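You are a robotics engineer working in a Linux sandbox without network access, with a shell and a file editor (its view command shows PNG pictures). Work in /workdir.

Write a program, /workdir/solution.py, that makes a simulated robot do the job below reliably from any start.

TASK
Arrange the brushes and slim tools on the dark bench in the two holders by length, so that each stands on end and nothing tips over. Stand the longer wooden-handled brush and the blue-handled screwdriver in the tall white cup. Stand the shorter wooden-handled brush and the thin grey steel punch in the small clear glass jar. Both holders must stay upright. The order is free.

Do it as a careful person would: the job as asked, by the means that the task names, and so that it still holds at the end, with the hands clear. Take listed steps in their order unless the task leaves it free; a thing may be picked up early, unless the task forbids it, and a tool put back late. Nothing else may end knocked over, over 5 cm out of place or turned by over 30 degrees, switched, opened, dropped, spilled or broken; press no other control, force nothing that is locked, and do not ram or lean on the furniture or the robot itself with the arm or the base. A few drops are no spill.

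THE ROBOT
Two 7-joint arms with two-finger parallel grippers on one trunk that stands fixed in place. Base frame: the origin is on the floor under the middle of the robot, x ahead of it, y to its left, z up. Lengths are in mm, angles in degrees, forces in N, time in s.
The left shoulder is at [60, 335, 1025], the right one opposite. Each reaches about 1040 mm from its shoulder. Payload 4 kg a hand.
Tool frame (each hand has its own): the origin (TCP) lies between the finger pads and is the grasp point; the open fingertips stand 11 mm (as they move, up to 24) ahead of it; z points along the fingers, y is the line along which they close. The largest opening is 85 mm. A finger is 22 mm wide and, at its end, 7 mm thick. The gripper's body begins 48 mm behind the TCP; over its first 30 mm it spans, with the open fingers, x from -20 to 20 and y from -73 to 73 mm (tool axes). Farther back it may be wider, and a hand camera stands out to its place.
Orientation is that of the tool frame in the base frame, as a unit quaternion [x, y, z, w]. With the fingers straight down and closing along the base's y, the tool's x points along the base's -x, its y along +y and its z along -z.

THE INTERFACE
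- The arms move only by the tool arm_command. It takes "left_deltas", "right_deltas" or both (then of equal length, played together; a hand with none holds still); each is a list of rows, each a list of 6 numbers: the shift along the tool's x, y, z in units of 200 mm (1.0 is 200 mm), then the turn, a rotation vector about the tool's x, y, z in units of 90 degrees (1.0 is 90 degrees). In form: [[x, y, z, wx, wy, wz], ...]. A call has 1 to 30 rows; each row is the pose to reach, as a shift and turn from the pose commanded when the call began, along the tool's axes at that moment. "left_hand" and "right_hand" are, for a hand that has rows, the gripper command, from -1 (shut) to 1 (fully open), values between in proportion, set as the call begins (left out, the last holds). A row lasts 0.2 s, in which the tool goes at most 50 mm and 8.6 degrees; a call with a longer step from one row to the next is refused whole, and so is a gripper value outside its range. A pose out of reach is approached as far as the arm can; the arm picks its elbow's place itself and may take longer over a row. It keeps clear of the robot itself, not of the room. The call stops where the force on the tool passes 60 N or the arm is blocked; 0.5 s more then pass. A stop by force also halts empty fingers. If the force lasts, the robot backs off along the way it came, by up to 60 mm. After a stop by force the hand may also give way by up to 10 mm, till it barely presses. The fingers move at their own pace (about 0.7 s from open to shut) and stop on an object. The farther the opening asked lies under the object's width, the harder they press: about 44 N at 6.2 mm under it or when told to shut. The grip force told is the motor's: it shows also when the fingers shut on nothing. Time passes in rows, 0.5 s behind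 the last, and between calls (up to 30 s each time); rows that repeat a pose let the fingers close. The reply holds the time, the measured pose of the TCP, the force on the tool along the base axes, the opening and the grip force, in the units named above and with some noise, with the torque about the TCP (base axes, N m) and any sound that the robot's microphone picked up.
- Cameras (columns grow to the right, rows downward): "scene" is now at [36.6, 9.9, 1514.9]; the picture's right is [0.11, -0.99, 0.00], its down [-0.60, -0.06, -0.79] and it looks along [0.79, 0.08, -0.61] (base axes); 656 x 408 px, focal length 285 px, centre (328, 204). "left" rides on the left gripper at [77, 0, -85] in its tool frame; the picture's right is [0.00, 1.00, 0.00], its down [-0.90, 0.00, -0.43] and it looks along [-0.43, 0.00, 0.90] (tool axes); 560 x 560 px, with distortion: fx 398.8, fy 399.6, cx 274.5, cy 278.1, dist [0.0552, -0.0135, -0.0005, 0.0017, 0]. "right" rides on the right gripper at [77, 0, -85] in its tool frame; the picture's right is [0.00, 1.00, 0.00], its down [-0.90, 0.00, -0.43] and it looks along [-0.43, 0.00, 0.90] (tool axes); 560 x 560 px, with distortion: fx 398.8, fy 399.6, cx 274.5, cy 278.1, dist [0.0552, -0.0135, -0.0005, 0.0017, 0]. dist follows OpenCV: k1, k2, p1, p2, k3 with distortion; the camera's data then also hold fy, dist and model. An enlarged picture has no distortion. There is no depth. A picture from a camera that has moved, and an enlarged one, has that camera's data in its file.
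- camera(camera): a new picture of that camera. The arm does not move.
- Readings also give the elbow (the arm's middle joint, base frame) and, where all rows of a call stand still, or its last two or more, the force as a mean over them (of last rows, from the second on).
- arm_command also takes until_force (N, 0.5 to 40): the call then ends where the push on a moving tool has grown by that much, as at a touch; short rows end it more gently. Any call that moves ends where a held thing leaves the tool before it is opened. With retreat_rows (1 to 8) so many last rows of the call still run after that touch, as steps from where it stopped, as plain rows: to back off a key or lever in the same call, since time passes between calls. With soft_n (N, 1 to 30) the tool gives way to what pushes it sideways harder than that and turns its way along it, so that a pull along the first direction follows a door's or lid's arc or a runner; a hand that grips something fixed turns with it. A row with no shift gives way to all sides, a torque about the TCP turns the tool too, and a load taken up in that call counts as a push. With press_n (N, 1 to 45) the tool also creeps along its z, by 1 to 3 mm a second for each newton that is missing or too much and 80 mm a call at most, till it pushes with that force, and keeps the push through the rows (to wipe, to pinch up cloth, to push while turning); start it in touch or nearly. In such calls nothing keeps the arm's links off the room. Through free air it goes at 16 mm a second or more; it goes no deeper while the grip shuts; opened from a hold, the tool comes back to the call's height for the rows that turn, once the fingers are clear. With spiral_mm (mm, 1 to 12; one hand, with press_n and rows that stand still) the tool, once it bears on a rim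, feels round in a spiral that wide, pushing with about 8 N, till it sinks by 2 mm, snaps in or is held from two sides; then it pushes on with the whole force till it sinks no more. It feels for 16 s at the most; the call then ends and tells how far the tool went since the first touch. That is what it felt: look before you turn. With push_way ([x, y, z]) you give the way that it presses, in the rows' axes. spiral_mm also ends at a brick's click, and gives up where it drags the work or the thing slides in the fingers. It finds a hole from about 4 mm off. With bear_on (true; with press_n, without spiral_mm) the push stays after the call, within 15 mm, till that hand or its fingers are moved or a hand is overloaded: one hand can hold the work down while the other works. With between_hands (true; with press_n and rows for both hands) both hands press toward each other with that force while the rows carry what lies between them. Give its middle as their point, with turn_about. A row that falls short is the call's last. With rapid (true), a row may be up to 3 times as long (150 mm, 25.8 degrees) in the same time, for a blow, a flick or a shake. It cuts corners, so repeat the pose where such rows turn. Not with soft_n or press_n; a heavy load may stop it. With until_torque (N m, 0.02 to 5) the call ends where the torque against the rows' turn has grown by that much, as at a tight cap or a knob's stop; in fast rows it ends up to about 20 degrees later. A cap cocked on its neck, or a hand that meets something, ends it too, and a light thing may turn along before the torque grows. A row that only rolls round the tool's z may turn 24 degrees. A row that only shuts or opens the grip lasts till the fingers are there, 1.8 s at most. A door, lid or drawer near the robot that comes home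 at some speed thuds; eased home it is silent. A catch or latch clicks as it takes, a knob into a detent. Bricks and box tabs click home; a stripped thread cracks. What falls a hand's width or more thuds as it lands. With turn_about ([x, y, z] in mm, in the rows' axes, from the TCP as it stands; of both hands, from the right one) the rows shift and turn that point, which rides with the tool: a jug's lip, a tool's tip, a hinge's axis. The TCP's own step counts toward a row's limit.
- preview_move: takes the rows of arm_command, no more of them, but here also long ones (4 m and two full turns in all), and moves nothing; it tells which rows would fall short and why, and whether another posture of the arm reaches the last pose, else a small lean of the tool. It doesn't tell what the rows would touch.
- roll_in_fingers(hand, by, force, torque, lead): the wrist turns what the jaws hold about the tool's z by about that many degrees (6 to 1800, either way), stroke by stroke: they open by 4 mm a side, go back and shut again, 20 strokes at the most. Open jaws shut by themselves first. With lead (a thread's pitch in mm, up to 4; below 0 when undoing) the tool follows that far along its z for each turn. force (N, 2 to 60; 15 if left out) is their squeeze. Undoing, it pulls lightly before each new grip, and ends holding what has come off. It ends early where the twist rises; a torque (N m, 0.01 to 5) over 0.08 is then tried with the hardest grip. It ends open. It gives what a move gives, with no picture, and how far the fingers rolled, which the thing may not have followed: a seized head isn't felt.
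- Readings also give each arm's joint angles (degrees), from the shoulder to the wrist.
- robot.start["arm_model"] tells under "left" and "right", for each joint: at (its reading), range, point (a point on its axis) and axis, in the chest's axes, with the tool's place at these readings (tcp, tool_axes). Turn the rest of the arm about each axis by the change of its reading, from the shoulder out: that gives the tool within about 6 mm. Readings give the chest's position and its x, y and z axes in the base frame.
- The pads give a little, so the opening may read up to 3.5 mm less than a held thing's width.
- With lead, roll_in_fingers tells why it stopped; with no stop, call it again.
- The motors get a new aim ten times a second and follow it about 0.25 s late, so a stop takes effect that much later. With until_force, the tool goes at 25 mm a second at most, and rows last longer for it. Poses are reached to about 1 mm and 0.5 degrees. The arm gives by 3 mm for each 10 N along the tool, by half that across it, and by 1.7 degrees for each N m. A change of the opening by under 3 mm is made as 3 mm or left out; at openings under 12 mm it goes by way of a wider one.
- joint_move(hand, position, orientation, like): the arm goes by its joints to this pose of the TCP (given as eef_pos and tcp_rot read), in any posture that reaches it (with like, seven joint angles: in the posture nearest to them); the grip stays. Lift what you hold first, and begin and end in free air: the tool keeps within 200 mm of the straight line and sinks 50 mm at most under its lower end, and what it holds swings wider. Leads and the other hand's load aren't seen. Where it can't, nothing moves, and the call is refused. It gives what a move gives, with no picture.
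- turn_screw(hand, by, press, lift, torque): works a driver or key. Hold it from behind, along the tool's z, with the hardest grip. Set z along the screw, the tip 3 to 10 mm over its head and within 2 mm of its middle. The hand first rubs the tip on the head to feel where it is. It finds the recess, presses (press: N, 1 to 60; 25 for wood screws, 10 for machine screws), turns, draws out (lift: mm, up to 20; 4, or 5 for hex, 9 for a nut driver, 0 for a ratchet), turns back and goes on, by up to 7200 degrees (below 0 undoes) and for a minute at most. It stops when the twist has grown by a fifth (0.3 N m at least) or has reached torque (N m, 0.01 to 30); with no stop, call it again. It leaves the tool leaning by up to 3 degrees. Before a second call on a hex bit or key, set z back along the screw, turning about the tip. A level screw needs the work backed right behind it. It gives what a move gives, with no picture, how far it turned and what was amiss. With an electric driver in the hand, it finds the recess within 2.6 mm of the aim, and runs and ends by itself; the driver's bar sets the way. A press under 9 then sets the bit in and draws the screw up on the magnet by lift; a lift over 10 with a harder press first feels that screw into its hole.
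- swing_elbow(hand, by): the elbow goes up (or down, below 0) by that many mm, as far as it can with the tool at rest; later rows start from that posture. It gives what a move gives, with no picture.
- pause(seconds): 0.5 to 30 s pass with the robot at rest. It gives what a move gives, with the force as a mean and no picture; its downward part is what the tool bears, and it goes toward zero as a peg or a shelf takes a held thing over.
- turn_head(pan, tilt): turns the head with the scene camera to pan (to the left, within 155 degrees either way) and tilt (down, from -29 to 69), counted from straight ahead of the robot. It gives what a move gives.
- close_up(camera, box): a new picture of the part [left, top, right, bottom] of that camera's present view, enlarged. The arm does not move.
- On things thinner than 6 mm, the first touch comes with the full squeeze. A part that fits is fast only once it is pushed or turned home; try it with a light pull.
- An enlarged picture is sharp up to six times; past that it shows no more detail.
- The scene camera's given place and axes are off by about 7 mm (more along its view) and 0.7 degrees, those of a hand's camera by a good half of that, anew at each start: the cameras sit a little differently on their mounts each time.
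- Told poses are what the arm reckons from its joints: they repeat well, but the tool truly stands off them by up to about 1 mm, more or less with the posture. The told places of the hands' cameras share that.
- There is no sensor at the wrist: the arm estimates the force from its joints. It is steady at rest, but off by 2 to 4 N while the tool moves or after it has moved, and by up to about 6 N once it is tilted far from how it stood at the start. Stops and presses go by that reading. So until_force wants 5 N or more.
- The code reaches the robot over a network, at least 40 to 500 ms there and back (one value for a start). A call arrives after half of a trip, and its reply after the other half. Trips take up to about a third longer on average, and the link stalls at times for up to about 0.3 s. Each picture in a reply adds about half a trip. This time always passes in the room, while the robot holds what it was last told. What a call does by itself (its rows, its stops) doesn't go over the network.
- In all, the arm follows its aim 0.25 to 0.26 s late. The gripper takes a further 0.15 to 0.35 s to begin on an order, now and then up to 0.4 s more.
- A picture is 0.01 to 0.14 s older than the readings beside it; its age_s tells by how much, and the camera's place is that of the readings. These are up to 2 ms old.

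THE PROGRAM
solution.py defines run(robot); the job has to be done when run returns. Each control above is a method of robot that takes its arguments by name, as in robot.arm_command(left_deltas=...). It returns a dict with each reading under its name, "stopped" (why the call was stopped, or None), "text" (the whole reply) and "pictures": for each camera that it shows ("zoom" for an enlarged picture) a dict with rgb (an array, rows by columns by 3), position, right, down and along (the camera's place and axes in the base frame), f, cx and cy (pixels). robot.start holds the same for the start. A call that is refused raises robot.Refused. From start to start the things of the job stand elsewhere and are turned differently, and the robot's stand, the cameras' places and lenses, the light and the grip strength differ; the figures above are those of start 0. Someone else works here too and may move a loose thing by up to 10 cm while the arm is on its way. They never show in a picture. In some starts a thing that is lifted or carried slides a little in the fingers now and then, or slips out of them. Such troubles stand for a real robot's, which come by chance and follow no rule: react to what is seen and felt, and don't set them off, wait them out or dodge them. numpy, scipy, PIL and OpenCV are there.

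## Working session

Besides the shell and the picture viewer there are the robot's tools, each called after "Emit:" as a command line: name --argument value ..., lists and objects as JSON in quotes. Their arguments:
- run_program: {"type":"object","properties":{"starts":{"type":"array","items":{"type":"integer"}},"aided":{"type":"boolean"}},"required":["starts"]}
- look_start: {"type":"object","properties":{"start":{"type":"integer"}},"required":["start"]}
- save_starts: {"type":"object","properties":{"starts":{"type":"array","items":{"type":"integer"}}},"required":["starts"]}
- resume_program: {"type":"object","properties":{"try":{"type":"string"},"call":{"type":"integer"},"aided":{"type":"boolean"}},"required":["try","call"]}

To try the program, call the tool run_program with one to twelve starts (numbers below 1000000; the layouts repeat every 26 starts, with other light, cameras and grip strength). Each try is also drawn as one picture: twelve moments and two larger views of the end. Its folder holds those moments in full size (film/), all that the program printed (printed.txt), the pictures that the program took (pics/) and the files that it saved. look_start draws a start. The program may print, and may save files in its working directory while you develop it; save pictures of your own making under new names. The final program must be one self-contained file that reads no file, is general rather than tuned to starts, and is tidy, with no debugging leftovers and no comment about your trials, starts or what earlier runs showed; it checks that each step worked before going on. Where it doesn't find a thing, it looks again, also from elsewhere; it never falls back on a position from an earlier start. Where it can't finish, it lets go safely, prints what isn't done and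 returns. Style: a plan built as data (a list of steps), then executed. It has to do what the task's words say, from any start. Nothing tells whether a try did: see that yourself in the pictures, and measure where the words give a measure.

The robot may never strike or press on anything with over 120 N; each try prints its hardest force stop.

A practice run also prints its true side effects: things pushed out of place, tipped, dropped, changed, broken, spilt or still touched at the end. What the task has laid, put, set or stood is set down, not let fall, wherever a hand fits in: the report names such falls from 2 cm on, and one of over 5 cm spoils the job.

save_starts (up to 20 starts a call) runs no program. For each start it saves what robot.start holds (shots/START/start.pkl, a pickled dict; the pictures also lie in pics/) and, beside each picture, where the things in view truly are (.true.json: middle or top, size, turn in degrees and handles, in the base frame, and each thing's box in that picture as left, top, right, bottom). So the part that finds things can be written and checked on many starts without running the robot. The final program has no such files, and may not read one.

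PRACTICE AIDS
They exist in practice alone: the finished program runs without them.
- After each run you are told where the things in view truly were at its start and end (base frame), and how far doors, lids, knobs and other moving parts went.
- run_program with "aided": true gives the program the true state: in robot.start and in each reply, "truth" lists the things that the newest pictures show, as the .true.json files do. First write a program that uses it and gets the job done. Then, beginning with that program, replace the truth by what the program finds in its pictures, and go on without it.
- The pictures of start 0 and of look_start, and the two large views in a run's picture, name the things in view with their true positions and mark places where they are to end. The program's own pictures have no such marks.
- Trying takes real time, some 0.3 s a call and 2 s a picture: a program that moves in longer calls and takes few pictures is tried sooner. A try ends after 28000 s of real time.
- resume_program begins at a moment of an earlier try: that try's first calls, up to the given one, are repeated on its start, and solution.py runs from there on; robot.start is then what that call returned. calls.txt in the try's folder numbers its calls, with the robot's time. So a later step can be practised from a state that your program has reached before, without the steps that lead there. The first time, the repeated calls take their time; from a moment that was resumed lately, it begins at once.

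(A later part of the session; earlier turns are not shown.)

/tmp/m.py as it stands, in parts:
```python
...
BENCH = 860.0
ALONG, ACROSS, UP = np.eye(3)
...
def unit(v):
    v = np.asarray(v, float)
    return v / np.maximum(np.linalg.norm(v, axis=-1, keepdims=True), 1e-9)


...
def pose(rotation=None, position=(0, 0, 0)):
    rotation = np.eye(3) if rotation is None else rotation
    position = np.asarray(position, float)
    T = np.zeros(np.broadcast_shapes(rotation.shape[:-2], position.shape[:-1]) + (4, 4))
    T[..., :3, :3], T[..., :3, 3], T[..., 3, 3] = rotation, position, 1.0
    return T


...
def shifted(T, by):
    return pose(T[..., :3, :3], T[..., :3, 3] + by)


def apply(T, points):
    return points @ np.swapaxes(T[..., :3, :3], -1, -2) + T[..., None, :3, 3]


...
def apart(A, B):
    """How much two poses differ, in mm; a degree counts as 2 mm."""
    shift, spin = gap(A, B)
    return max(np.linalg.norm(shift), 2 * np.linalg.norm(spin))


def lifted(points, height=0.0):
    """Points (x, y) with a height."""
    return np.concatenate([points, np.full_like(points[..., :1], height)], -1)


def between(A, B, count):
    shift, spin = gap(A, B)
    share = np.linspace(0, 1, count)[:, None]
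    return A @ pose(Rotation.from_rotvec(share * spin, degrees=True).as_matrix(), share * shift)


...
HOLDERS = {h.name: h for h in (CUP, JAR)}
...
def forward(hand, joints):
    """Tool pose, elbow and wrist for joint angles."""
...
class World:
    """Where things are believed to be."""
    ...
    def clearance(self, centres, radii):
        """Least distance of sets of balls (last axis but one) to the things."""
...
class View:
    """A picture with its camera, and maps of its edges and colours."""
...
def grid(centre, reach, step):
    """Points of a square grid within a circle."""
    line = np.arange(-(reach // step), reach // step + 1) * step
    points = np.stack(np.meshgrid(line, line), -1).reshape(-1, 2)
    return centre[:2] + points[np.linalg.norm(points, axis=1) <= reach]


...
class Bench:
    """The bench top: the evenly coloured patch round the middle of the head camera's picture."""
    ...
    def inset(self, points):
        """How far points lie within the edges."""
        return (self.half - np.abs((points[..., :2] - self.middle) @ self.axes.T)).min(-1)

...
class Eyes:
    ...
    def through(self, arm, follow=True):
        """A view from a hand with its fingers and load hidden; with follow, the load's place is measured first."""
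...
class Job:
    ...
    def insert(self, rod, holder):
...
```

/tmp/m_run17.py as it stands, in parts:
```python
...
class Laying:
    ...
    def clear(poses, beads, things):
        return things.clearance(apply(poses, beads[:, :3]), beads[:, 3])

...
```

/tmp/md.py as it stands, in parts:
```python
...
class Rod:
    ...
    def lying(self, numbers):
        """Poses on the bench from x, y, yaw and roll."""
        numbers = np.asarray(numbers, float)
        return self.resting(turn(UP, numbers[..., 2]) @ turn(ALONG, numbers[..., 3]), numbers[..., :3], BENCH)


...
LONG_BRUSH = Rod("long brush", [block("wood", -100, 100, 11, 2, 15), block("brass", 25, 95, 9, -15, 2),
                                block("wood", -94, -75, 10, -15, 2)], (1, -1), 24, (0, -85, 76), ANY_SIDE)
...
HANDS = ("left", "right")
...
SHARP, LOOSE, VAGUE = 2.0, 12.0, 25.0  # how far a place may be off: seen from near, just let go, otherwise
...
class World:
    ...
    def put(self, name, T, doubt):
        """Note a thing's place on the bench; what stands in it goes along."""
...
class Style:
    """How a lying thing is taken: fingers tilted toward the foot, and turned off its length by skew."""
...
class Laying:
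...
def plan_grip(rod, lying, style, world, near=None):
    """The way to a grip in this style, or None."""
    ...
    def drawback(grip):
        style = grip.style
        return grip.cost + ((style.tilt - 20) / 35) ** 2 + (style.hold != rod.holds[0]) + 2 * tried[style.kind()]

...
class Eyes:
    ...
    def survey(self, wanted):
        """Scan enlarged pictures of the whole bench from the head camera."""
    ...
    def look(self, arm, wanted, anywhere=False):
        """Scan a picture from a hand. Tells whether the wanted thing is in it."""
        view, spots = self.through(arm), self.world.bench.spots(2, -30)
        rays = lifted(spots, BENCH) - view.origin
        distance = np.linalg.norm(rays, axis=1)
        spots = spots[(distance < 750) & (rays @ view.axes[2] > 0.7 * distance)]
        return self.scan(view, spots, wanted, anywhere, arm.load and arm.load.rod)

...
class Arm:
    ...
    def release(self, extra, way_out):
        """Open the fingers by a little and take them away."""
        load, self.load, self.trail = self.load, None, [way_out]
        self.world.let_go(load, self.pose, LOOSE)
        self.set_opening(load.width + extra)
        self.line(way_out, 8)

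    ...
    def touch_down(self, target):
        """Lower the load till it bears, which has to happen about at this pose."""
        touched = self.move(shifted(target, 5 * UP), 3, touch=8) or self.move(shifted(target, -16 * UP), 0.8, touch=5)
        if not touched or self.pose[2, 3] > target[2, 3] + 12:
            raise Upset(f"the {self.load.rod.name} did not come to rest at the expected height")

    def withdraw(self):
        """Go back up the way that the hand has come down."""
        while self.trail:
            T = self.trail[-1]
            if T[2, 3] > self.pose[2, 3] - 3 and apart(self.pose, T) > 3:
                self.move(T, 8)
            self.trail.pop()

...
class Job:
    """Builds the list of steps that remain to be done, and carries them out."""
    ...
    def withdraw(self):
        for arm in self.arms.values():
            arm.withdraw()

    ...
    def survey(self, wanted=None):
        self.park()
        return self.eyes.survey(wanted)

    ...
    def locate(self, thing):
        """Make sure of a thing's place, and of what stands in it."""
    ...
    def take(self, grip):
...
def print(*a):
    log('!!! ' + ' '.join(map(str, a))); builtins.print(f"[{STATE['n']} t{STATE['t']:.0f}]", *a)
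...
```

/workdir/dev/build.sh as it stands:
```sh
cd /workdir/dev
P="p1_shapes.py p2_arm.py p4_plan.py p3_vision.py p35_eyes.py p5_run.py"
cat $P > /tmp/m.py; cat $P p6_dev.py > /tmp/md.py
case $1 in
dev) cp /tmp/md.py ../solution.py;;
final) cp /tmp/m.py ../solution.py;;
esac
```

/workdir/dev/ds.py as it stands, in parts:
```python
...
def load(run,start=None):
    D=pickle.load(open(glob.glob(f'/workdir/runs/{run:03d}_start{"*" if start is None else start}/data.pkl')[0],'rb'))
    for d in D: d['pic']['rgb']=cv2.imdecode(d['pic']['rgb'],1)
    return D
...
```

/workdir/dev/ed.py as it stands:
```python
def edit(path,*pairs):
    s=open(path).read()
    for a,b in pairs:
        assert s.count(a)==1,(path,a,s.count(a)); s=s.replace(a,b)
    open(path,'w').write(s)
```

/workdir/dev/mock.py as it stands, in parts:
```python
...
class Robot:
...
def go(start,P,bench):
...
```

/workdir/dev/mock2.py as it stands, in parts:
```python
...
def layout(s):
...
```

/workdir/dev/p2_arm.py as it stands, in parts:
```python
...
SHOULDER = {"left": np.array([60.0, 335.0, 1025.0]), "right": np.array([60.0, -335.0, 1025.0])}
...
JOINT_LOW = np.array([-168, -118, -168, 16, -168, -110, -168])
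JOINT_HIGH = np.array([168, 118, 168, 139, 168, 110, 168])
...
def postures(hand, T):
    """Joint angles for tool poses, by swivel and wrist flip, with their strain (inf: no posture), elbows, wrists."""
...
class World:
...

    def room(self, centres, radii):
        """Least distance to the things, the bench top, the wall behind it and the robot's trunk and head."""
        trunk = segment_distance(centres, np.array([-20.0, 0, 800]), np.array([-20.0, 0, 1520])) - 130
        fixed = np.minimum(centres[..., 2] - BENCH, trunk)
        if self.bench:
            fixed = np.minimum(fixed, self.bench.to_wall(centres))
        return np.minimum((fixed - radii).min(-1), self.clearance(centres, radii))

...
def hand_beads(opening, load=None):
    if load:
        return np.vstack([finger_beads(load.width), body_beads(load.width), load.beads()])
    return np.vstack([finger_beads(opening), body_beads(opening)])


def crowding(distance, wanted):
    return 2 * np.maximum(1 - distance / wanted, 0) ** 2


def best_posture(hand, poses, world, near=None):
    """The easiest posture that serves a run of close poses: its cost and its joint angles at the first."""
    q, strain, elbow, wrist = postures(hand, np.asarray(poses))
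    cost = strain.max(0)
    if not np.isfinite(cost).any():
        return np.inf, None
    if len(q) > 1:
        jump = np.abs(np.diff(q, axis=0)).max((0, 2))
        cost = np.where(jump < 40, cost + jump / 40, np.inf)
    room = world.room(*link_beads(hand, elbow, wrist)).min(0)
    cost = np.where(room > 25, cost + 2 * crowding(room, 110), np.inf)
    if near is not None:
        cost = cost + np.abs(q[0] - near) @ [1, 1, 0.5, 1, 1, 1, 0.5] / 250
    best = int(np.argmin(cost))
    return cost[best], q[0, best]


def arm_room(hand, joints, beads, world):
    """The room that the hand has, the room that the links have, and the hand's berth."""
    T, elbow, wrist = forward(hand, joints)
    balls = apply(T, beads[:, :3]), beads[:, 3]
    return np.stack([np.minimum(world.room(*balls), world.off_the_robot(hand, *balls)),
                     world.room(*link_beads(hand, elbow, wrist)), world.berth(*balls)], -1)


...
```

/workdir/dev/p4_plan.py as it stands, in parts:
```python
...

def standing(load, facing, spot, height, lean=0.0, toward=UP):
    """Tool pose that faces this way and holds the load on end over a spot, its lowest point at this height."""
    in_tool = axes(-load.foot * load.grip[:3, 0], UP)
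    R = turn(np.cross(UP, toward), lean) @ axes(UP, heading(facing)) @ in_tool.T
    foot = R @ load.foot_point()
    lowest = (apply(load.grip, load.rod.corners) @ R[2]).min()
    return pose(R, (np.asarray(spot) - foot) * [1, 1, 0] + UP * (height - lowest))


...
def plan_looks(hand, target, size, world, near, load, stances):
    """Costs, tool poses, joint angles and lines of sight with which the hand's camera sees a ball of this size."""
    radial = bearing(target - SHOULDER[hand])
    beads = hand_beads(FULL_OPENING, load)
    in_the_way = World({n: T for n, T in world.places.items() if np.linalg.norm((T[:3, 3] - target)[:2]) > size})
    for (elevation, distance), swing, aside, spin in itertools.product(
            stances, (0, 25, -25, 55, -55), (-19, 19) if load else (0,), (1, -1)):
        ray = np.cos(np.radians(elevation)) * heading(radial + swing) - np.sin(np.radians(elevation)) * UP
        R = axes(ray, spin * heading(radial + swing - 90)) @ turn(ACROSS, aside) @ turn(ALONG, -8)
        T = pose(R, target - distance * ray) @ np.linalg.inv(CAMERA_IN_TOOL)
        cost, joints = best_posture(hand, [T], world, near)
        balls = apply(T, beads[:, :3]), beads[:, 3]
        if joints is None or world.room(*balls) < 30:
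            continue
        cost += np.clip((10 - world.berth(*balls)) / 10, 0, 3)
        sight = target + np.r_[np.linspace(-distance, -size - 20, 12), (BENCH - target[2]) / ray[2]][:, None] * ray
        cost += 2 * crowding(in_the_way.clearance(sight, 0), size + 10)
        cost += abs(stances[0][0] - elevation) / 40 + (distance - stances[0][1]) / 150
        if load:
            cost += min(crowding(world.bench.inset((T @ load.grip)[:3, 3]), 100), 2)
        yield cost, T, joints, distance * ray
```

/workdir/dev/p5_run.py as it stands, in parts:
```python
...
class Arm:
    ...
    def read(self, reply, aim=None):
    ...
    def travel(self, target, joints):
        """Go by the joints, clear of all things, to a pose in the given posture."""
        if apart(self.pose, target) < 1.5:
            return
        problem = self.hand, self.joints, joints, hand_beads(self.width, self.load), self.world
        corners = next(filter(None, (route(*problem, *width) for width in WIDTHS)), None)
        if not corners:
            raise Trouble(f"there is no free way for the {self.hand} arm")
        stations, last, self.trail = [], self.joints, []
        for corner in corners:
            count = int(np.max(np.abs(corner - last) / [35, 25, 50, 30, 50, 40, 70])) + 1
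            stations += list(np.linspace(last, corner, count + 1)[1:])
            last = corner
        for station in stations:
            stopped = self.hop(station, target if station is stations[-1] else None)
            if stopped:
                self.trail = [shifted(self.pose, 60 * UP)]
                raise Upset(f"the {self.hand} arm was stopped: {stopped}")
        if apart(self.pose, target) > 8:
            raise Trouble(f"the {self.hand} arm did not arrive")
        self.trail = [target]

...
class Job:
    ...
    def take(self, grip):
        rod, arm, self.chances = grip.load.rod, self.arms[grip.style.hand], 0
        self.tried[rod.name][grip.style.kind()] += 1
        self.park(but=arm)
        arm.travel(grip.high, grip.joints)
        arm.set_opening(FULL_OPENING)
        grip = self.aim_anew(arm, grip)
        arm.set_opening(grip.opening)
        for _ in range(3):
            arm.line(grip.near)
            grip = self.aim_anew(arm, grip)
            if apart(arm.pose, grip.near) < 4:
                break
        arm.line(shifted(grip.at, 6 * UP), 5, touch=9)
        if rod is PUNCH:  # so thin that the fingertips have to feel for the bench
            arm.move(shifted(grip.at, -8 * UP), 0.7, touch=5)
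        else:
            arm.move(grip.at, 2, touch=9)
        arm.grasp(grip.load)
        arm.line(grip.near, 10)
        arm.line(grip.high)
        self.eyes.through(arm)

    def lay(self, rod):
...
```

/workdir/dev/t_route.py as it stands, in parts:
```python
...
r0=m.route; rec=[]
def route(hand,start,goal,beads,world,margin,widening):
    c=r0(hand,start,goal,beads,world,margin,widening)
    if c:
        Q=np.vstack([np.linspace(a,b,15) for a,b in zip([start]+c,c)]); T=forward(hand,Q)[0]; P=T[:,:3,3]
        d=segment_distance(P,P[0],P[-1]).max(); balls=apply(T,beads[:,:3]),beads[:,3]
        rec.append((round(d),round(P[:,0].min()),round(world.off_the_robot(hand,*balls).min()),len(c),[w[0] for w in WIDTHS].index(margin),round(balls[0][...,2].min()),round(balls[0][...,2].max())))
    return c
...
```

```bash
cd /workdir/dev; cat > t_carry.py <<'EOF'
import sys; sys.path.insert(0,'/workdir/dev')
import mock, mock2, m, numpy as np, pickle, io, contextlib
from m import *
rec=[]
jm,ac=mock.Robot.joint_move,mock.Robot.arm_command
def note(s,h,Ts):
    L=s.job.arms[h].load
    if L:
        P=(Ts@L.grip)[:,:3,3]; rec.append((L.rod.name,P,s.bench.inset(P)))
def joint_move(s,hand,**k):
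    q0=s.q[hand]; r=jm(s,hand,**k); note(s,hand,forward(hand,np.linspace(q0,s.q[hand],12))[0]); return r
def arm_command(s,**k):
    h='left' if 'left_deltas' in k else 'right'; T0=s.aim[h]; r=ac(s,**k); note(s,h,between(T0,s.aim[h],6)); return r
mock.Robot.joint_move,mock.Robot.arm_command=joint_move,arm_command
tot=[]
for s in map(int,sys.argv[1:]):
    start=pickle.load(open(f'/workdir/shots/{s}/start.pkl','rb')); bench=Bench(View(start['pictures']['scene']))
    P=mock2.layout(s)
    pts=bench.CORNER+bench.CELL*np.moveaxis(np.indices(bench.CELLS),0,-1); bench.bare=np.minimum(bench.inset(pts),World(P).clearance(lifted(pts,BENCH+10)[...,None,:],0))
    rec.clear(); out=io.StringIO()
    with contextlib.redirect_stdout(out): mock.go(start,P,bench)
    line=f'{s} '+out.getvalue()[:4]
    for n in ['short brush','punch','long brush','screwdriver']:
        X=np.vstack([r[1] for r in rec if r[0]==n]); I=np.concatenate([r[2] for r in rec if r[0]==n]); H=X[:,2]-BENCH
        d=np.r_[0,np.linalg.norm(np.diff(X,axis=0),axis=1)]; risk=np.where(I<0,1,.5*np.exp(-I.clip(0)/(.4*H+10)))
        tot.append((risk@d/d.sum(),d.sum(),H@d/d.sum()))
        line+=f' | {n[:5]} in {I[0]:3.0f}>{I.min():4.0f}>{I[-1]:3.0f} h{H.max():3.0f} len{d.sum():4.0f} r{risk@d/d.sum():.2f}'
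    print(line,flush=True)
print(np.mean(tot,0).round(3))
EOF
export OMP_NUM_THREADS=1; (python t_carry.py 0 1 2 3 4 5 6 > /tmp/ma.txt 2>&1 &) ; python t_carry.py 7 8 9 10 11 12 > /tmp/mb.txt 2>&1; sleep 20; cat /tmp/ma.txt /tmp/mb.txt
```

```text
0 Done | short in 179> 128>128 h415 len1100 r0.07 | punch in  97>  77>146 h269 len 843 r0.06 | long  in 225> 225>303 h305 len1017 r0.02 | screw in  80>  80>295 h295 len 892 r0.07
1 Done | short in  58>  10>286 h232 len1099 r0.15 | punch in  56>  56>305 h215 len 850 r0.04 | long  in  87>  87>216 h305 len1359 r0.07 | screw in 100> 100>229 h295 len 868 r0.07
2 Done | short in  72>  72>248 h266 len1051 r0.08 | punch in  65>  65>259 h215 len 693 r0.05 | long  in 225>  16> 58 h355 len 938 r0.22 | screw in 137>   4> 17 h431 len1134 r0.26
3 Done | short in 125> 119>128 h211 len 628 r0.08 | punch in  55>   3>123 h216 len 610 r0.17 | long  in 249> 131>132 h305 len 800 r0.07 | screw in 213> 131>131 h295 len1061 r0.07
4 Done | short in  49>  49>118 h219 len 723 r0.15 | punch in 107>  24>103 h225 len1240 r0.10 | long  in 201> 194>273 h469 len1289 r0.06 | screw in  80>  80>274 h343 len1091 r0.10
5 Done | short in  64>   4>101 h292 len 913 r0.20 | punch in  91>  57> 74 h215 len 556 r0.14 | long  in 271> 213>279 h469 len1373 r0.05 | screw in  38>  33>267 h553 len1364 r0.16
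6 Done | short in 177> 177>177 h210 len 700 r0.02 | punch in 106> 106>182 h215 len 990 r0.03 | long  in 269>  48> 48 h365 len1309 r0.12 | screw in  89>  60> 61 h412 len1190 r0.15
[1.02000e-01 9.88496e+02 1.91487e+02]
7 Done | short in 118> 114>220 h210 len 565 r0.06 | punch in  64>  64>195 h223 len 817 r0.08 | long  in 252> 188>188 h305 len 803 r0.04 | screw in 299> 189>204 h363 len 926 r0.05
8 Done | short in 229> 229>307 h232 len 853 r0.02 | punch in 307> 151>291 h273 len1306 r0.03 | long  in 205> 124>195 h305 len1075 r0.07 | screw in 186> 127>157 h343 len 907 r0.08
9 Done | short in 244> 193>193 h226 len 634 r0.02 | punch in 110> 110>198 h318 len1036 r0.06 | long  in 292>  90> 92 h305 len1053 r0.09 | screw in  97>  77> 77 h352 len1100 r0.13
10 Done | short in  40>  40> 61 h278 len1080 r0.12 | punch in  92>  74> 76 h215 len 916 r0.10 | long  in  92>  92>165 h305 len 859 r0.07 | screw in 220>  28>193 h313 len1235 r0.10
11 Done | short in  92>  92>254 h210 len 631 r0.03 | punch in  96>  96>265 h215 len1107 r0.02 | long  in 193> 193>244 h305 len 919 r0.04 | screw in 211> 183>270 h302 len 920 r0.04
12 Done | short in 121> 121>171 h216 len 920 r0.04 | punch in 233> 154>193 h246 len1021 r0.04 | long  in 222> 135>204 h305 len 786 r0.07 | screw in  69>  40>161 h501 len1249 r0.19
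[6.60000e-02 9.46592e+02 1.84832e+02]
```

```bash
cd /workdir/dev; mkdir -p ../dev_old/v20 && cp p*.py ../dev_old/v20/
cat > /tmp/e2.py <<'EOF'
import sys; sys.path.insert(0,'/workdir/dev')
from ed import edit
s=open('/workdir/dev/p2_arm.py').read()
i=s.index('def route(')
s=s[:i]+'''def route(hand, start, goal, opening, load, world, margin, widening):
    """Joint angles to pass through, or None; away from its ends, the way has to widen to the margin."""
    ends, beads = np.array([start, goal]), hand_beads(opening, load)
    at_ends = arm_room(hand, ends, beads, world) - 3
    end_points = forward(hand, ends)[0][:, :3, 3]

    def from_ends(joints):
        return np.linalg.norm(forward(hand, joints)[0][:, None, :3, 3] - end_points, axis=-1)

    def roomy(joints):
        needed = np.minimum(margin, (at_ends + np.multiply(widening, from_ends(joints)[..., None])).min(1))
        return np.all(arm_room(hand, joints, beads, world) >= needed, -1)

    def free(a, b):
        return roomy(np.linspace(a, b, 3 + int(np.abs(b - a).sum() / 3))).all()

    def raised(joints, height):
        T = forward(hand, joints)[0]
        homeward = unit((SHOULDER[hand] - T[:3, 3]) * [1, 1, 0])
        for back in (0, 0.5, 1):
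            q, strain = postures(hand, shifted(T, height * (UP + back * homeward)))[:2]
            change = np.where(np.isfinite(strain), np.abs(q - joints).sum(-1), np.inf)
            if change.min() < 60 + height / 2:
                return q[np.argmin(change)]
        return joints + np.array([0, -1, 0, 0, 0, 0, 0]) * height / 10 * np.cos(np.radians(joints[2]))

    def exits(end):
        return [q for q in [end] + [raised(end, height) for height in (40, 90, 150, 220, 300)] if free(end, q)]

    def effort(ways):
        """Long ways count against themselves, and so do those that take a load where it had better not fall."""
        joints = np.linspace(ways[:, :-1], ways[:, 1:], 6, axis=2).reshape(len(ways), 24, 7)
        points = (forward(hand, joints)[0] @ (load.grip if load else pose()))[..., :3, 3]
        steps = np.linalg.norm(np.diff(points, axis=1), axis=-1) + np.linalg.norm(np.diff(joints, axis=1), axis=-1)
        return np.sum(steps * (1 + 20 * world.peril(points[:, 1:]) if load else 1), 1)

    if not load and free(start, goal):
        return [goal]
    plain = np.array([(start, a, a, b, goal) for a, b in itertools.product(exits(start), exits(goal))])
    if not len(plain):
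        return None
    chance = np.random.default_rng(0)
    bent = chance.choice(plain, 800)
    bent[:, 2] += chance.random((800, 7)) * (bent[:, 3] - bent[:, 1]) + chance.normal(0, 15, (800, 7))
    bent[:, 2] = np.clip(bent[:, 2], JOINT_LOW, JOINT_HIGH)
    bent = bent[roomy(bent[:, 2]) & (from_ends(bent[:, 2]).sum(-1) < from_ends(ends).max() + 600)]
    ways = np.vstack([plain, bent[np.argsort(effort(bent))[:150]]])
    for way in ways[np.argsort(effort(ways) + 300 * (np.arange(len(ways)) >= len(plain)))]:
        if free(way[2], way[3]) and free(way[1], way[2]):
            return [b for a, b in itertools.pairwise(way) if np.any(a != b)]
    return None
'''
open('/workdir/dev/p2_arm.py','w').write(s)
edit('/workdir/dev/p2_arm.py',
('''    def room(self, centres, radii):''','''    def peril(self, points):
        """From 0 to 1: how readily a thing that falls from these points would leave the bench or hit a holder."""
        leeway = self.bench.inset(points).clip(0)
        for name in self.places.keys() & HOLDERS.keys():
            leeway = np.minimum(leeway, np.linalg.norm(points[..., :2] - self.places[name][:2, 3], axis=-1) + 60)
        return np.exp(-leeway / (0.4 * (points[..., 2] - BENCH).clip(0) + 10))

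    def room(self, centres, radii):'''))
edit('/workdir/dev/p4_plan.py',
('''            cost += min(crowding(world.bench.inset((T @ load.grip)[:3, 3]), 100), 2)
''','''            cost += 4 * world.peril((T @ load.grip)[:3, 3])
'''),
('''def standing(load,''','''def plan_lift(hand, joints, load, grip, world):
    """Where to lift a load: away from the bench's edges and the holders, as far as there is room for that."""
    beads = hand_beads(0, load)
    ends = shifted(grip.high, lifted(grid(np.zeros(2), 100, 33)))
    worth = world.peril((ends @ load.grip)[:, :3, 3]) + np.linalg.norm(ends[:, :3, 3] - grip.high[:3, 3], axis=1) / 2000
    for end in ends[np.argsort(worth)]:
        poses = between(grip.near, end, 6)
        balls, posture = (apply(poses, beads[:, :3]), beads[:, 3]), best_posture(hand, poses, world, joints)[1]
        room, berth = world.room(*balls), world.berth(*balls)
        if apart(end, grip.high) < 1 or (posture is not None and np.abs(posture - joints).max() < 25
                                         and room.min() >= min(room[0], 30) and berth.min() >= min(berth[0], 0)):
            return end
    return grip.high


def standing(load,'''))
edit('/workdir/dev/p5_run.py',
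('''        problem = self.hand, self.joints, joints, hand_beads(self.width, self.load), self.world
''','''        problem = self.hand, self.joints, joints, self.width, self.load, self.world
'''),
('''        arm.line(grip.high)
        self.eyes.through(arm)
''','''        arm.line(plan_lift(arm.hand, arm.joints, arm.load, grip, self.world))
        self.eyes.through(arm)
'''))
edit('/workdir/dev/t_route.py',('def route(hand,start,goal,beads,world,margin,widening):\n    c=r0(hand,start,goal,beads,world,margin,widening)','def route(hand,start,goal,opening,load,world,margin,widening):\n    c=r0(hand,start,goal,opening,load,world,margin,widening); beads=hand_beads(opening,load)'))
EOF
python /tmp/e2.py; sh build.sh none; export OMP_NUM_THREADS=1; (python t_carry.py 0 1 2 3 4 5 6 > /tmp/ma.txt 2>&1 &) ; time python t_carry.py 7 8 9 10 11 12 > /tmp/mb.txt 2>&1; sleep 30; cat /tmp/ma.txt /tmp/mb.txt
```

```text
0 Done | short in 179> 104>128 h262 len1079 r0.08 | punch in  97>  96>146 h269 len 791 r0.05 | long  in 225> 225>303 h268 len 838 r0.02 | screw in  80>  80>296 h322 len1129 r0.06
1 Done | short in  58>  58>286 h216 len 859 r0.03 | punch in  56>  56>305 h232 len 860 r0.03 | long  in  87>  87>216 h268 len 847 r0.04 | screw in 100> 100>233 h308 len 786 r0.04
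2 Done | short in  72>  72>246 h219 len 708 r0.03 | punch in  65>  65>266 h232 len 777 r0.04 | long  in 225>  10> 58 h317 len 919 r0.21 | screw in 137>   4> 17 h340 len1018 r0.22
3 Done | short in 125> 125>131 h211 len 666 r0.05 | punch in  55>  36>118 h256 len 676 r0.15 | long  in 249> 127>127 h323 len 820 r0.06 | screw in 213> 149>150 h314 len 959 r0.06
4 Done | short in  49>  49>117 h290 len 999 r0.10 | punch in 107>  24>106 h225 len1234 r0.09 | long  in 201> 199>269 h318 len 795 r0.04 | screw in  80>  80>274 h322 len1159 r0.07
5 Done | short in  64>  64>101 h261 len 742 r0.10 | punch in  91>  57> 74 h215 len 558 r0.12 | long  in 271> 263>277 h318 len 825 r0.02 | screw in  38>  38>263 h315 len1034 r0.10
6 Done | short in 177> 177>177 h210 len 683 r0.02 | punch in 106> 106>182 h223 len 958 r0.02 | long  in 269>  48> 48 h321 len1300 r0.10 | screw in  89>  60> 61 h353 len 983 r0.11
[7.40000e-02 8.92973e+02 1.79345e+02]
7 Done | short in 118> 118>220 h216 len 615 r0.03 | punch in  64>  64>195 h223 len 824 r0.05 | long  in 252> 188>188 h305 len 791 r0.04 | screw in 299> 203>204 h333 len 948 r0.04
8 Done | short in 229> 229>307 h200 len 797 r0.01 | punch in 307> 152>292 h282 len1521 r0.01 | long  in 205> 166>195 h318 len 885 r0.05 | screw in 186> 131>157 h322 len 912 r0.07
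9 Done | short in 244> 193>193 h215 len 897 r0.02 | punch in 110> 110>200 h604 len1987 r0.10 | long  in 292>  90> 92 h305 len1053 r0.09 | screw in  97>  77> 77 h300 len 877 r0.10
10 Done | short in  40>  40> 61 h210 len 920 r0.08 | punch in  92>  74> 76 h263 len1013 r0.07 | long  in  92>  92>165 h305 len 862 r0.06 | screw in 220> 171>193 h349 len1037 r0.05
11 Done | short in  92>  92>254 h219 len 671 r0.02 | punch in  96>  96>265 h232 len1160 r0.02 | long  in 193> 193>247 h268 len1060 r0.03 | screw in 211> 173>272 h411 len1062 r0.07
12 Done | short in 121> 121>171 h219 len 765 r0.04 | punch in 233> 154>193 h246 len1021 r0.04 | long  in 222> 177>204 h305 len 849 r0.06 | screw in  69>  69>161 h369 len1368 r0.07
[5.10000e-02 9.95705e+02 1.86273e+02]
real	1m25.867s
user	1m24.735s
sys	0m0.297s
```

```bash
cd /workdir/dev; cat > /tmp/t9.py <<'EOF'
import sys; sys.path.insert(0,'/workdir/dev')
import mock, m, numpy as np, pickle, mock2, time
from m import *
r0=m.route
def route(hand,start,goal,opening,load,world,margin,widening):
    t=time.time(); c=r0(hand,start,goal,opening,load,world,margin,widening)
    if load:
        print(load.rod.name,hand,margin,f'{time.time()-t:.1f}s')
        for q in [start]+(c or []): print('    ',q.round().astype(int),(forward(hand,q)[0]@load.grip)[:3,3].round())
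    return c
m.route=route
for s in map(int,sys.argv[1:]):
    start=pickle.load(open(f'/workdir/shots/{s}/start.pkl','rb')); bench=Bench(View(start['pictures']['scene']))
    P=mock2.layout(s); print({k:v[:2,3].round().tolist() for k,v in P.items()})
    pts=bench.CORNER+bench.CELL*np.moveaxis(np.indices(bench.CELLS),0,-1); bench.bare=np.minimum(bench.inset(pts),World(P).clearance(lifted(pts,BENCH+10)[...,None,:],0))
    mock.go(start,P,bench)
EOF
OMP_NUM_THREADS=1 python /tmp/t9.py 9
```

```text
{'short brush': [652.0, 11.0], 'jar': [828.0, 81.0], 'punch': [518.0, 105.0], 'long brush': [700.0, -378.0], 'cup': [934.0, -162.0], 'screwdriver': [505.0, -224.0]}
short brush left (30, 30, 10) 0.2s
     [ 46  52 -12  40  44  93 -97] [ 652.   11. 1002.]
     [  45   49    0   64   69   55 -115] [ 801.    5. 1036.]
short brush left (30, 30, 10) 0.2s
     [  45   49    0   64   69   55 -115] [ 801.    5. 1036.]
     [ 43  42 -13  57  63  49  53] [ 737. -173. 1075.]
     [ 37  41   0  63  56  52 100] [ 785.   68. 1030.]
punch right (30, 30, 10) 0.2s
     [ 19  50   0  44 145 -82 -94] [617. 105. 995.]
     [ 51  57  25  64 -65 -79 -46] [ 787. -102. 1314.]
     [  29   40  -13   48 -145  -65  -28] [ 735.  -22. 1052.]
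punch right (30, 30, 10) 0.2s
     [  29   40  -13   48 -145  -65  -28] [ 735.  -22. 1052.]
     [  30   41  -13   39 -147  -72  -23] [ 735.  -22. 1092.]
     [  43   44    0   50 -136  -48  -58] [ 780.   90. 1075.]
     [  43   44    0   56 -131  -43  -65] [ 780.   90. 1035.]
long brush right (30, 30, 10) 0.2s
     [-24  43   0  54 -27  83  93] [ 700. -378. 1005.]
     [-24  42   0  48 -27  90  89] [ 700. -378. 1045.]
     [ 32  47   0  56  63  63 -74] [ 876. -192. 1119.]
long brush right (30, 30, 10) 0.2s
     [ 32  47   0  56  63  63 -74] [ 876. -192. 1119.]
     [ 11  40 -27  45  59  48 132] [ 889. -158. 1165.]
     [  9  40 -27  53  65  44 123] [ 889. -158. 1125.]
screwdriver right (30, 30, 10) 0.2s
     [  32   48    0   45   24  100 -117] [ 604. -224. 1002.]
     [ 35  41   0  59  62  67 -72] [ 835. -182. 1160.]
screwdriver right (30, 30, 10) 0.2s
     [ 35  41   0  59  62  67 -72] [ 835. -182. 1160.]
     [ 26  48   0  30  44  55 130] [ 901. -136. 1155.]
     [ 26  46   0  40  49  49 122] [ 901. -136. 1115.]
Done: all four stand in their holders.
    short:l-1/35/0 c0.7 s13 | punch:r+1/35/0 c0.6 s6 | long :r+1/27/0 c1.0 s25 | screw:r+1/27/0 c2.2 s8 sim 570s cpu 11s
```

```bash
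cd /workdir/dev; cat > /tmp/e3.py <<'EOF'
import sys; sys.path.insert(0,'/workdir/dev')
from ed import edit
edit('/workdir/dev/p2_arm.py',
('''        cost = cost + np.abs(q[0] - near) @ [1, 1, 0.5, 1, 1, 1, 0.5] / 250
''','''        change = np.abs(q[0] - near)
        cost = cost + change @ [1, 1, 0.5, 1, 0.6, 1, 0.5] / 250 + (change[:, 4] / 200) ** 2
'''))
edit('/workdir/dev/p4_plan.py',('cost += 4 * world.peril','cost += 2 * world.peril'))
edit('/workdir/dev/t_carry.py',("tot.append((risk@d/d.sum(),d.sum(),H@d/d.sum()))","tot.append((risk@d/d.sum(),d.sum(),H@d/d.sum(),risk@d,H.max()))"))
EOF
python /tmp/e3.py; sh build.sh none; export OMP_NUM_THREADS=1; (python t_carry.py 0 1 2 3 4 5 6 > /tmp/ma.txt 2>&1 &) ; time python t_carry.py 7 8 9 10 11 12 > /tmp/mb.txt 2>&1; sleep 30; cat /tmp/ma.txt /tmp/mb.txt
```

```text
0 Done | short in 179> 128>128 h235 len 902 r0.06 | punch in  97>  96>146 h269 len 791 r0.05 | long  in 225> 217>303 h305 len 991 r0.03 | screw in  80>  80>296 h322 len1129 r0.06
1 Done | short in  58>  58>295 h210 len 799 r0.03 | punch in  56>  56>302 h223 len 905 r0.03 | long  in  87>  87>211 h305 len 844 r0.04 | screw in 100> 100>237 h312 len1014 r0.04
2 Done | short in  72>  72>246 h219 len 708 r0.03 | punch in  65>  65>265 h215 len 656 r0.03 | long  in 225>  10> 58 h317 len 919 r0.21 | screw in 137>   4> 17 h340 len1018 r0.22
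3 Done | short in 125> 125>131 h211 len 666 r0.05 | punch in  55>  36>118 h256 len 676 r0.15 | long  in 249> 131>132 h305 len 833 r0.07 | screw in 213> 131>131 h349 len 991 r0.07
4 Done | short in  49>  49>117 h290 len 999 r0.10 | punch in 107>  24>106 h225 len1234 r0.09 | long  in 201> 199>269 h318 len 795 r0.04 | screw in  80>  80>277 h295 len1031 r0.06
5 Done | short in  64>  64>101 h261 len 742 r0.10 | punch in  91>  57> 74 h215 len 558 r0.12 | long  in 271> 263>277 h318 len 825 r0.02 | screw in  38>  38>263 h322 len 907 r0.09
6 Done | short in 177> 177>177 h210 len 683 r0.02 | punch in 106> 106>182 h223 len 958 r0.02 | long  in 269>  48> 48 h305 len1278 r0.10 | screw in  89>  60> 61 h353 len 983 r0.11
[7.30000e-02 8.86981e+02 1.77736e+02 6.59390e+01 2.75956e+02]
7 Done | short in 118> 118>220 h216 len 615 r0.03 | punch in  64>  64>195 h223 len 824 r0.05 | long  in 252> 188>188 h305 len 791 r0.04 | screw in 299> 203>204 h333 len 948 r0.04
8 Done | short in 229> 229>307 h233 len 932 r0.01 | punch in 307> 152>290 h282 len1519 r0.01 | long  in 205> 166>195 h305 len 883 r0.06 | screw in 186> 131>157 h322 len 912 r0.07
9 Done | short in 244> 193>193 h215 len 897 r0.02 | punch in 110> 110>198 h265 len1260 r0.05 | long  in 292>  90> 92 h305 len1053 r0.09 | screw in  97>  77> 77 h302 len 957 r0.11
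10 Done | short in  40>  40> 61 h210 len 920 r0.08 | punch in  92>  74> 76 h263 len 909 r0.09 | long  in  92>  92>165 h305 len 862 r0.06 | screw in 220> 171>193 h349 len1033 r0.05
11 Done | short in  92>  92>254 h210 len 585 r0.02 | punch in  96>  96>265 h232 len1160 r0.02 | long  in 193> 193>247 h268 len1060 r0.03 | screw in 211>  82>267 h295 len 948 r0.06
12 Done | short in 121> 121>171 h219 len 765 r0.04 | punch in 233> 154>193 h246 len1021 r0.04 | long  in 222> 177>204 h305 len 849 r0.06 | screw in  69>  69>161 h323 len1211 r0.08
[5.10000e-02 9.54789e+02 1.78433e+02 4.81950e+01 2.72052e+02]
real	1m24.169s
user	1m23.154s
sys	0m0.399s
```

```bash
cd /workdir/dev; cat > /tmp/e4.py <<'EOF'
import sys; sys.path.insert(0,'/workdir/dev')
from ed import edit
edit('/workdir/dev/p4_plan.py',
('''    beads = hand_beads(0, load)
    ends = shifted(grip.high, lifted(grid(np.zeros(2), 100, 33)))
    worth = world.peril((ends @ load.grip)[:, :3, 3]) + np.linalg.norm(ends[:, :3, 3] - grip.high[:3, 3], axis=1) / 2000
    for end in ends[np.argsort(worth)]:
        poses = between(grip.near, end, 6)
        balls, posture = (apply(poses, beads[:, :3]), beads[:, 3]), best_posture(hand, poses, world, joints)[1]
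        room, berth = world.room(*balls), world.berth(*balls)
        if apart(end, grip.high) < 1 or (posture is not None and np.abs(posture - joints).max() < 25
                                         and room.min() >= min(room[0], 30) and berth.min() >= min(berth[0], 0)):
            return end
    return grip.high
''','''    def drawback(end):
        return world.peril((end @ load.grip)[:3, 3]) + apart(end, grip.high) / 2000

    beads, ends = hand_beads(0, load), shifted(grip.high, lifted(grid(np.zeros(2), 100, 33)))
    for end in sorted((end for end in ends if drawback(end) < drawback(grip.high)), key=drawback):
        poses = between(grip.near, end, 6)
        balls, posture = (apply(poses, beads[:, :3]), beads[:, 3]), best_posture(hand, poses, world, joints)[1]
        room, berth = world.room(*balls), world.berth(*balls)
        if (posture is not None and np.abs(posture - joints).max() < 25
                and room.min() >= min(room[0], 30) and berth.min() >= min(berth[0], 0)):
            return end
    return grip.high
'''))
EOF
python /tmp/e4.py; sh build.sh none
cat > x_side.py <<'EOF'

class Resumed:
    def __init__(s, r):
        s.r, s.Refused = r, r.Refused
        s.start = dict(r.start, pictures={c: r.camera(camera=c)['pictures'][c] for c in ('scene', 'left', 'right')})
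    def __getattr__(s, n): return getattr(s.r, n)
def _run(robot):
    job = Job(robot); w = job.world
    if not w.bench: job.survey()
    w.put('long brush', LONG_BRUSH.lying([792, -216, 111, 90]), VAGUE)
    w.put('cup', pose(None, [962, -292, BENCH]), SHARP); w.put('jar', pose(None, [836, -143, BENCH]), SHARP)
    arm = job.arms['right']
    job.eyes.look(arm, LONG_BRUSH)
    for foot, tilt in [(-1, 27), (-1, 35), (-1, 18), (-1, 27), (1, 27), (1, 35), (-1, 43), (1, 18), (-1, 10)]:
        try:
            job.locate(LONG_BRUSH)
            grips = [g for h in HANDS for skew in (0, 12, -12) for g in [plan_grip(LONG_BRUSH, w.places['long brush'], Style(h, foot, tilt, skew), w)] if g]
            if not grips: print(foot, tilt, 'no grip'); continue
            g = min(grips, key=lambda g: g.cost); arm = job.arms[g.style.hand]
            job.take(g); T = arm.pose @ arm.load.grip
            print(foot, tilt, 'held', round(np.degrees(np.arcsin(T[2, 0])), 1), 'up', round(T[2, 2], 1), arm.width)
            job.costs = {}
            low = shifted(arm.pose, UP * (BENCH - apply(T, LONG_BRUSH.corners)[:, 2].min()))
            arm.line(shifted(low, 20 * UP), 10, touch=9); high = shifted(low, 90 * UP); arm.touch_down(low); arm.release(16, high)
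        except Trouble as e:
            print(foot, tilt, e); job.withdraw()
_run0 = run
def run(robot): _run0(Resumed(robot))
EOF
cat /tmp/md.py x_side.py > ../solution.py
```

```text
(no output)
```

Emit:
resume_program --try "020_start84" --call 147 --aided true

```text
start 84: the program ran to its end; ended at 599 s after 103 calls; force stops 0; side effects: spare brush is still touched; picture: runs/021_start84/film.png
truly, at the start (base frame, mm): paste brush middle [585.0, 106.0, 872.0], turned -147.0 degrees; catch jar middle [836.0, -143.0, 905.0], turned -57.0 degrees; pin punch middle [514.0, 282.0, 865.0], turned -64.0 degrees; brass brush middle [747.0, -442.0, 875.0], turned 112.0 degrees; condensate cup middle [962.0, -292.0, 935.0], turned -127.0 degrees; screwdriver middle [497.0, -167.0, 872.0], turned 67.0 degrees
truly, at the end (base frame, mm): paste brush middle [842.0, -130.0, 929.0], turned 73.0 degrees; catch jar middle [836.0, -143.0, 905.0], turned -57.0 degrees; pin punch middle [829.0, -149.0, 928.0], turned 4.0 degrees; brass brush middle [752.0, -494.0, 1001.0], turned -149.0 degrees; condensate cup middle [962.0, -292.0, 935.0], turned -127.0 degrees; screwdriver middle [497.0, -167.0, 872.0], turned 67.0 degrees
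[10 t380] -1 27 the long brush slipped out of the fingers
[24 t419] -1 35 the long brush slipped out of the fingers
[41 t460] -1 18 held 5.0 up -0.0 30.1
[44 t474] -1 18 the long brush did not come to rest at the expected height
[62 t504] -1 27 the long brush slipped out of the fingers
[65 t509] 1 27 no grip
[65 t509] 1 35 no grip
[76 t534] -1 43 held 0.1 up 0.0 30.1
[84 t556] 1 18 no grip
[95 t580] -1 10 held 4.4 up 0.0 30.1
[98 t594] -1 10 the long brush did not come to rest at the expected height
cpu 62 calls 100 sim 599.0
```

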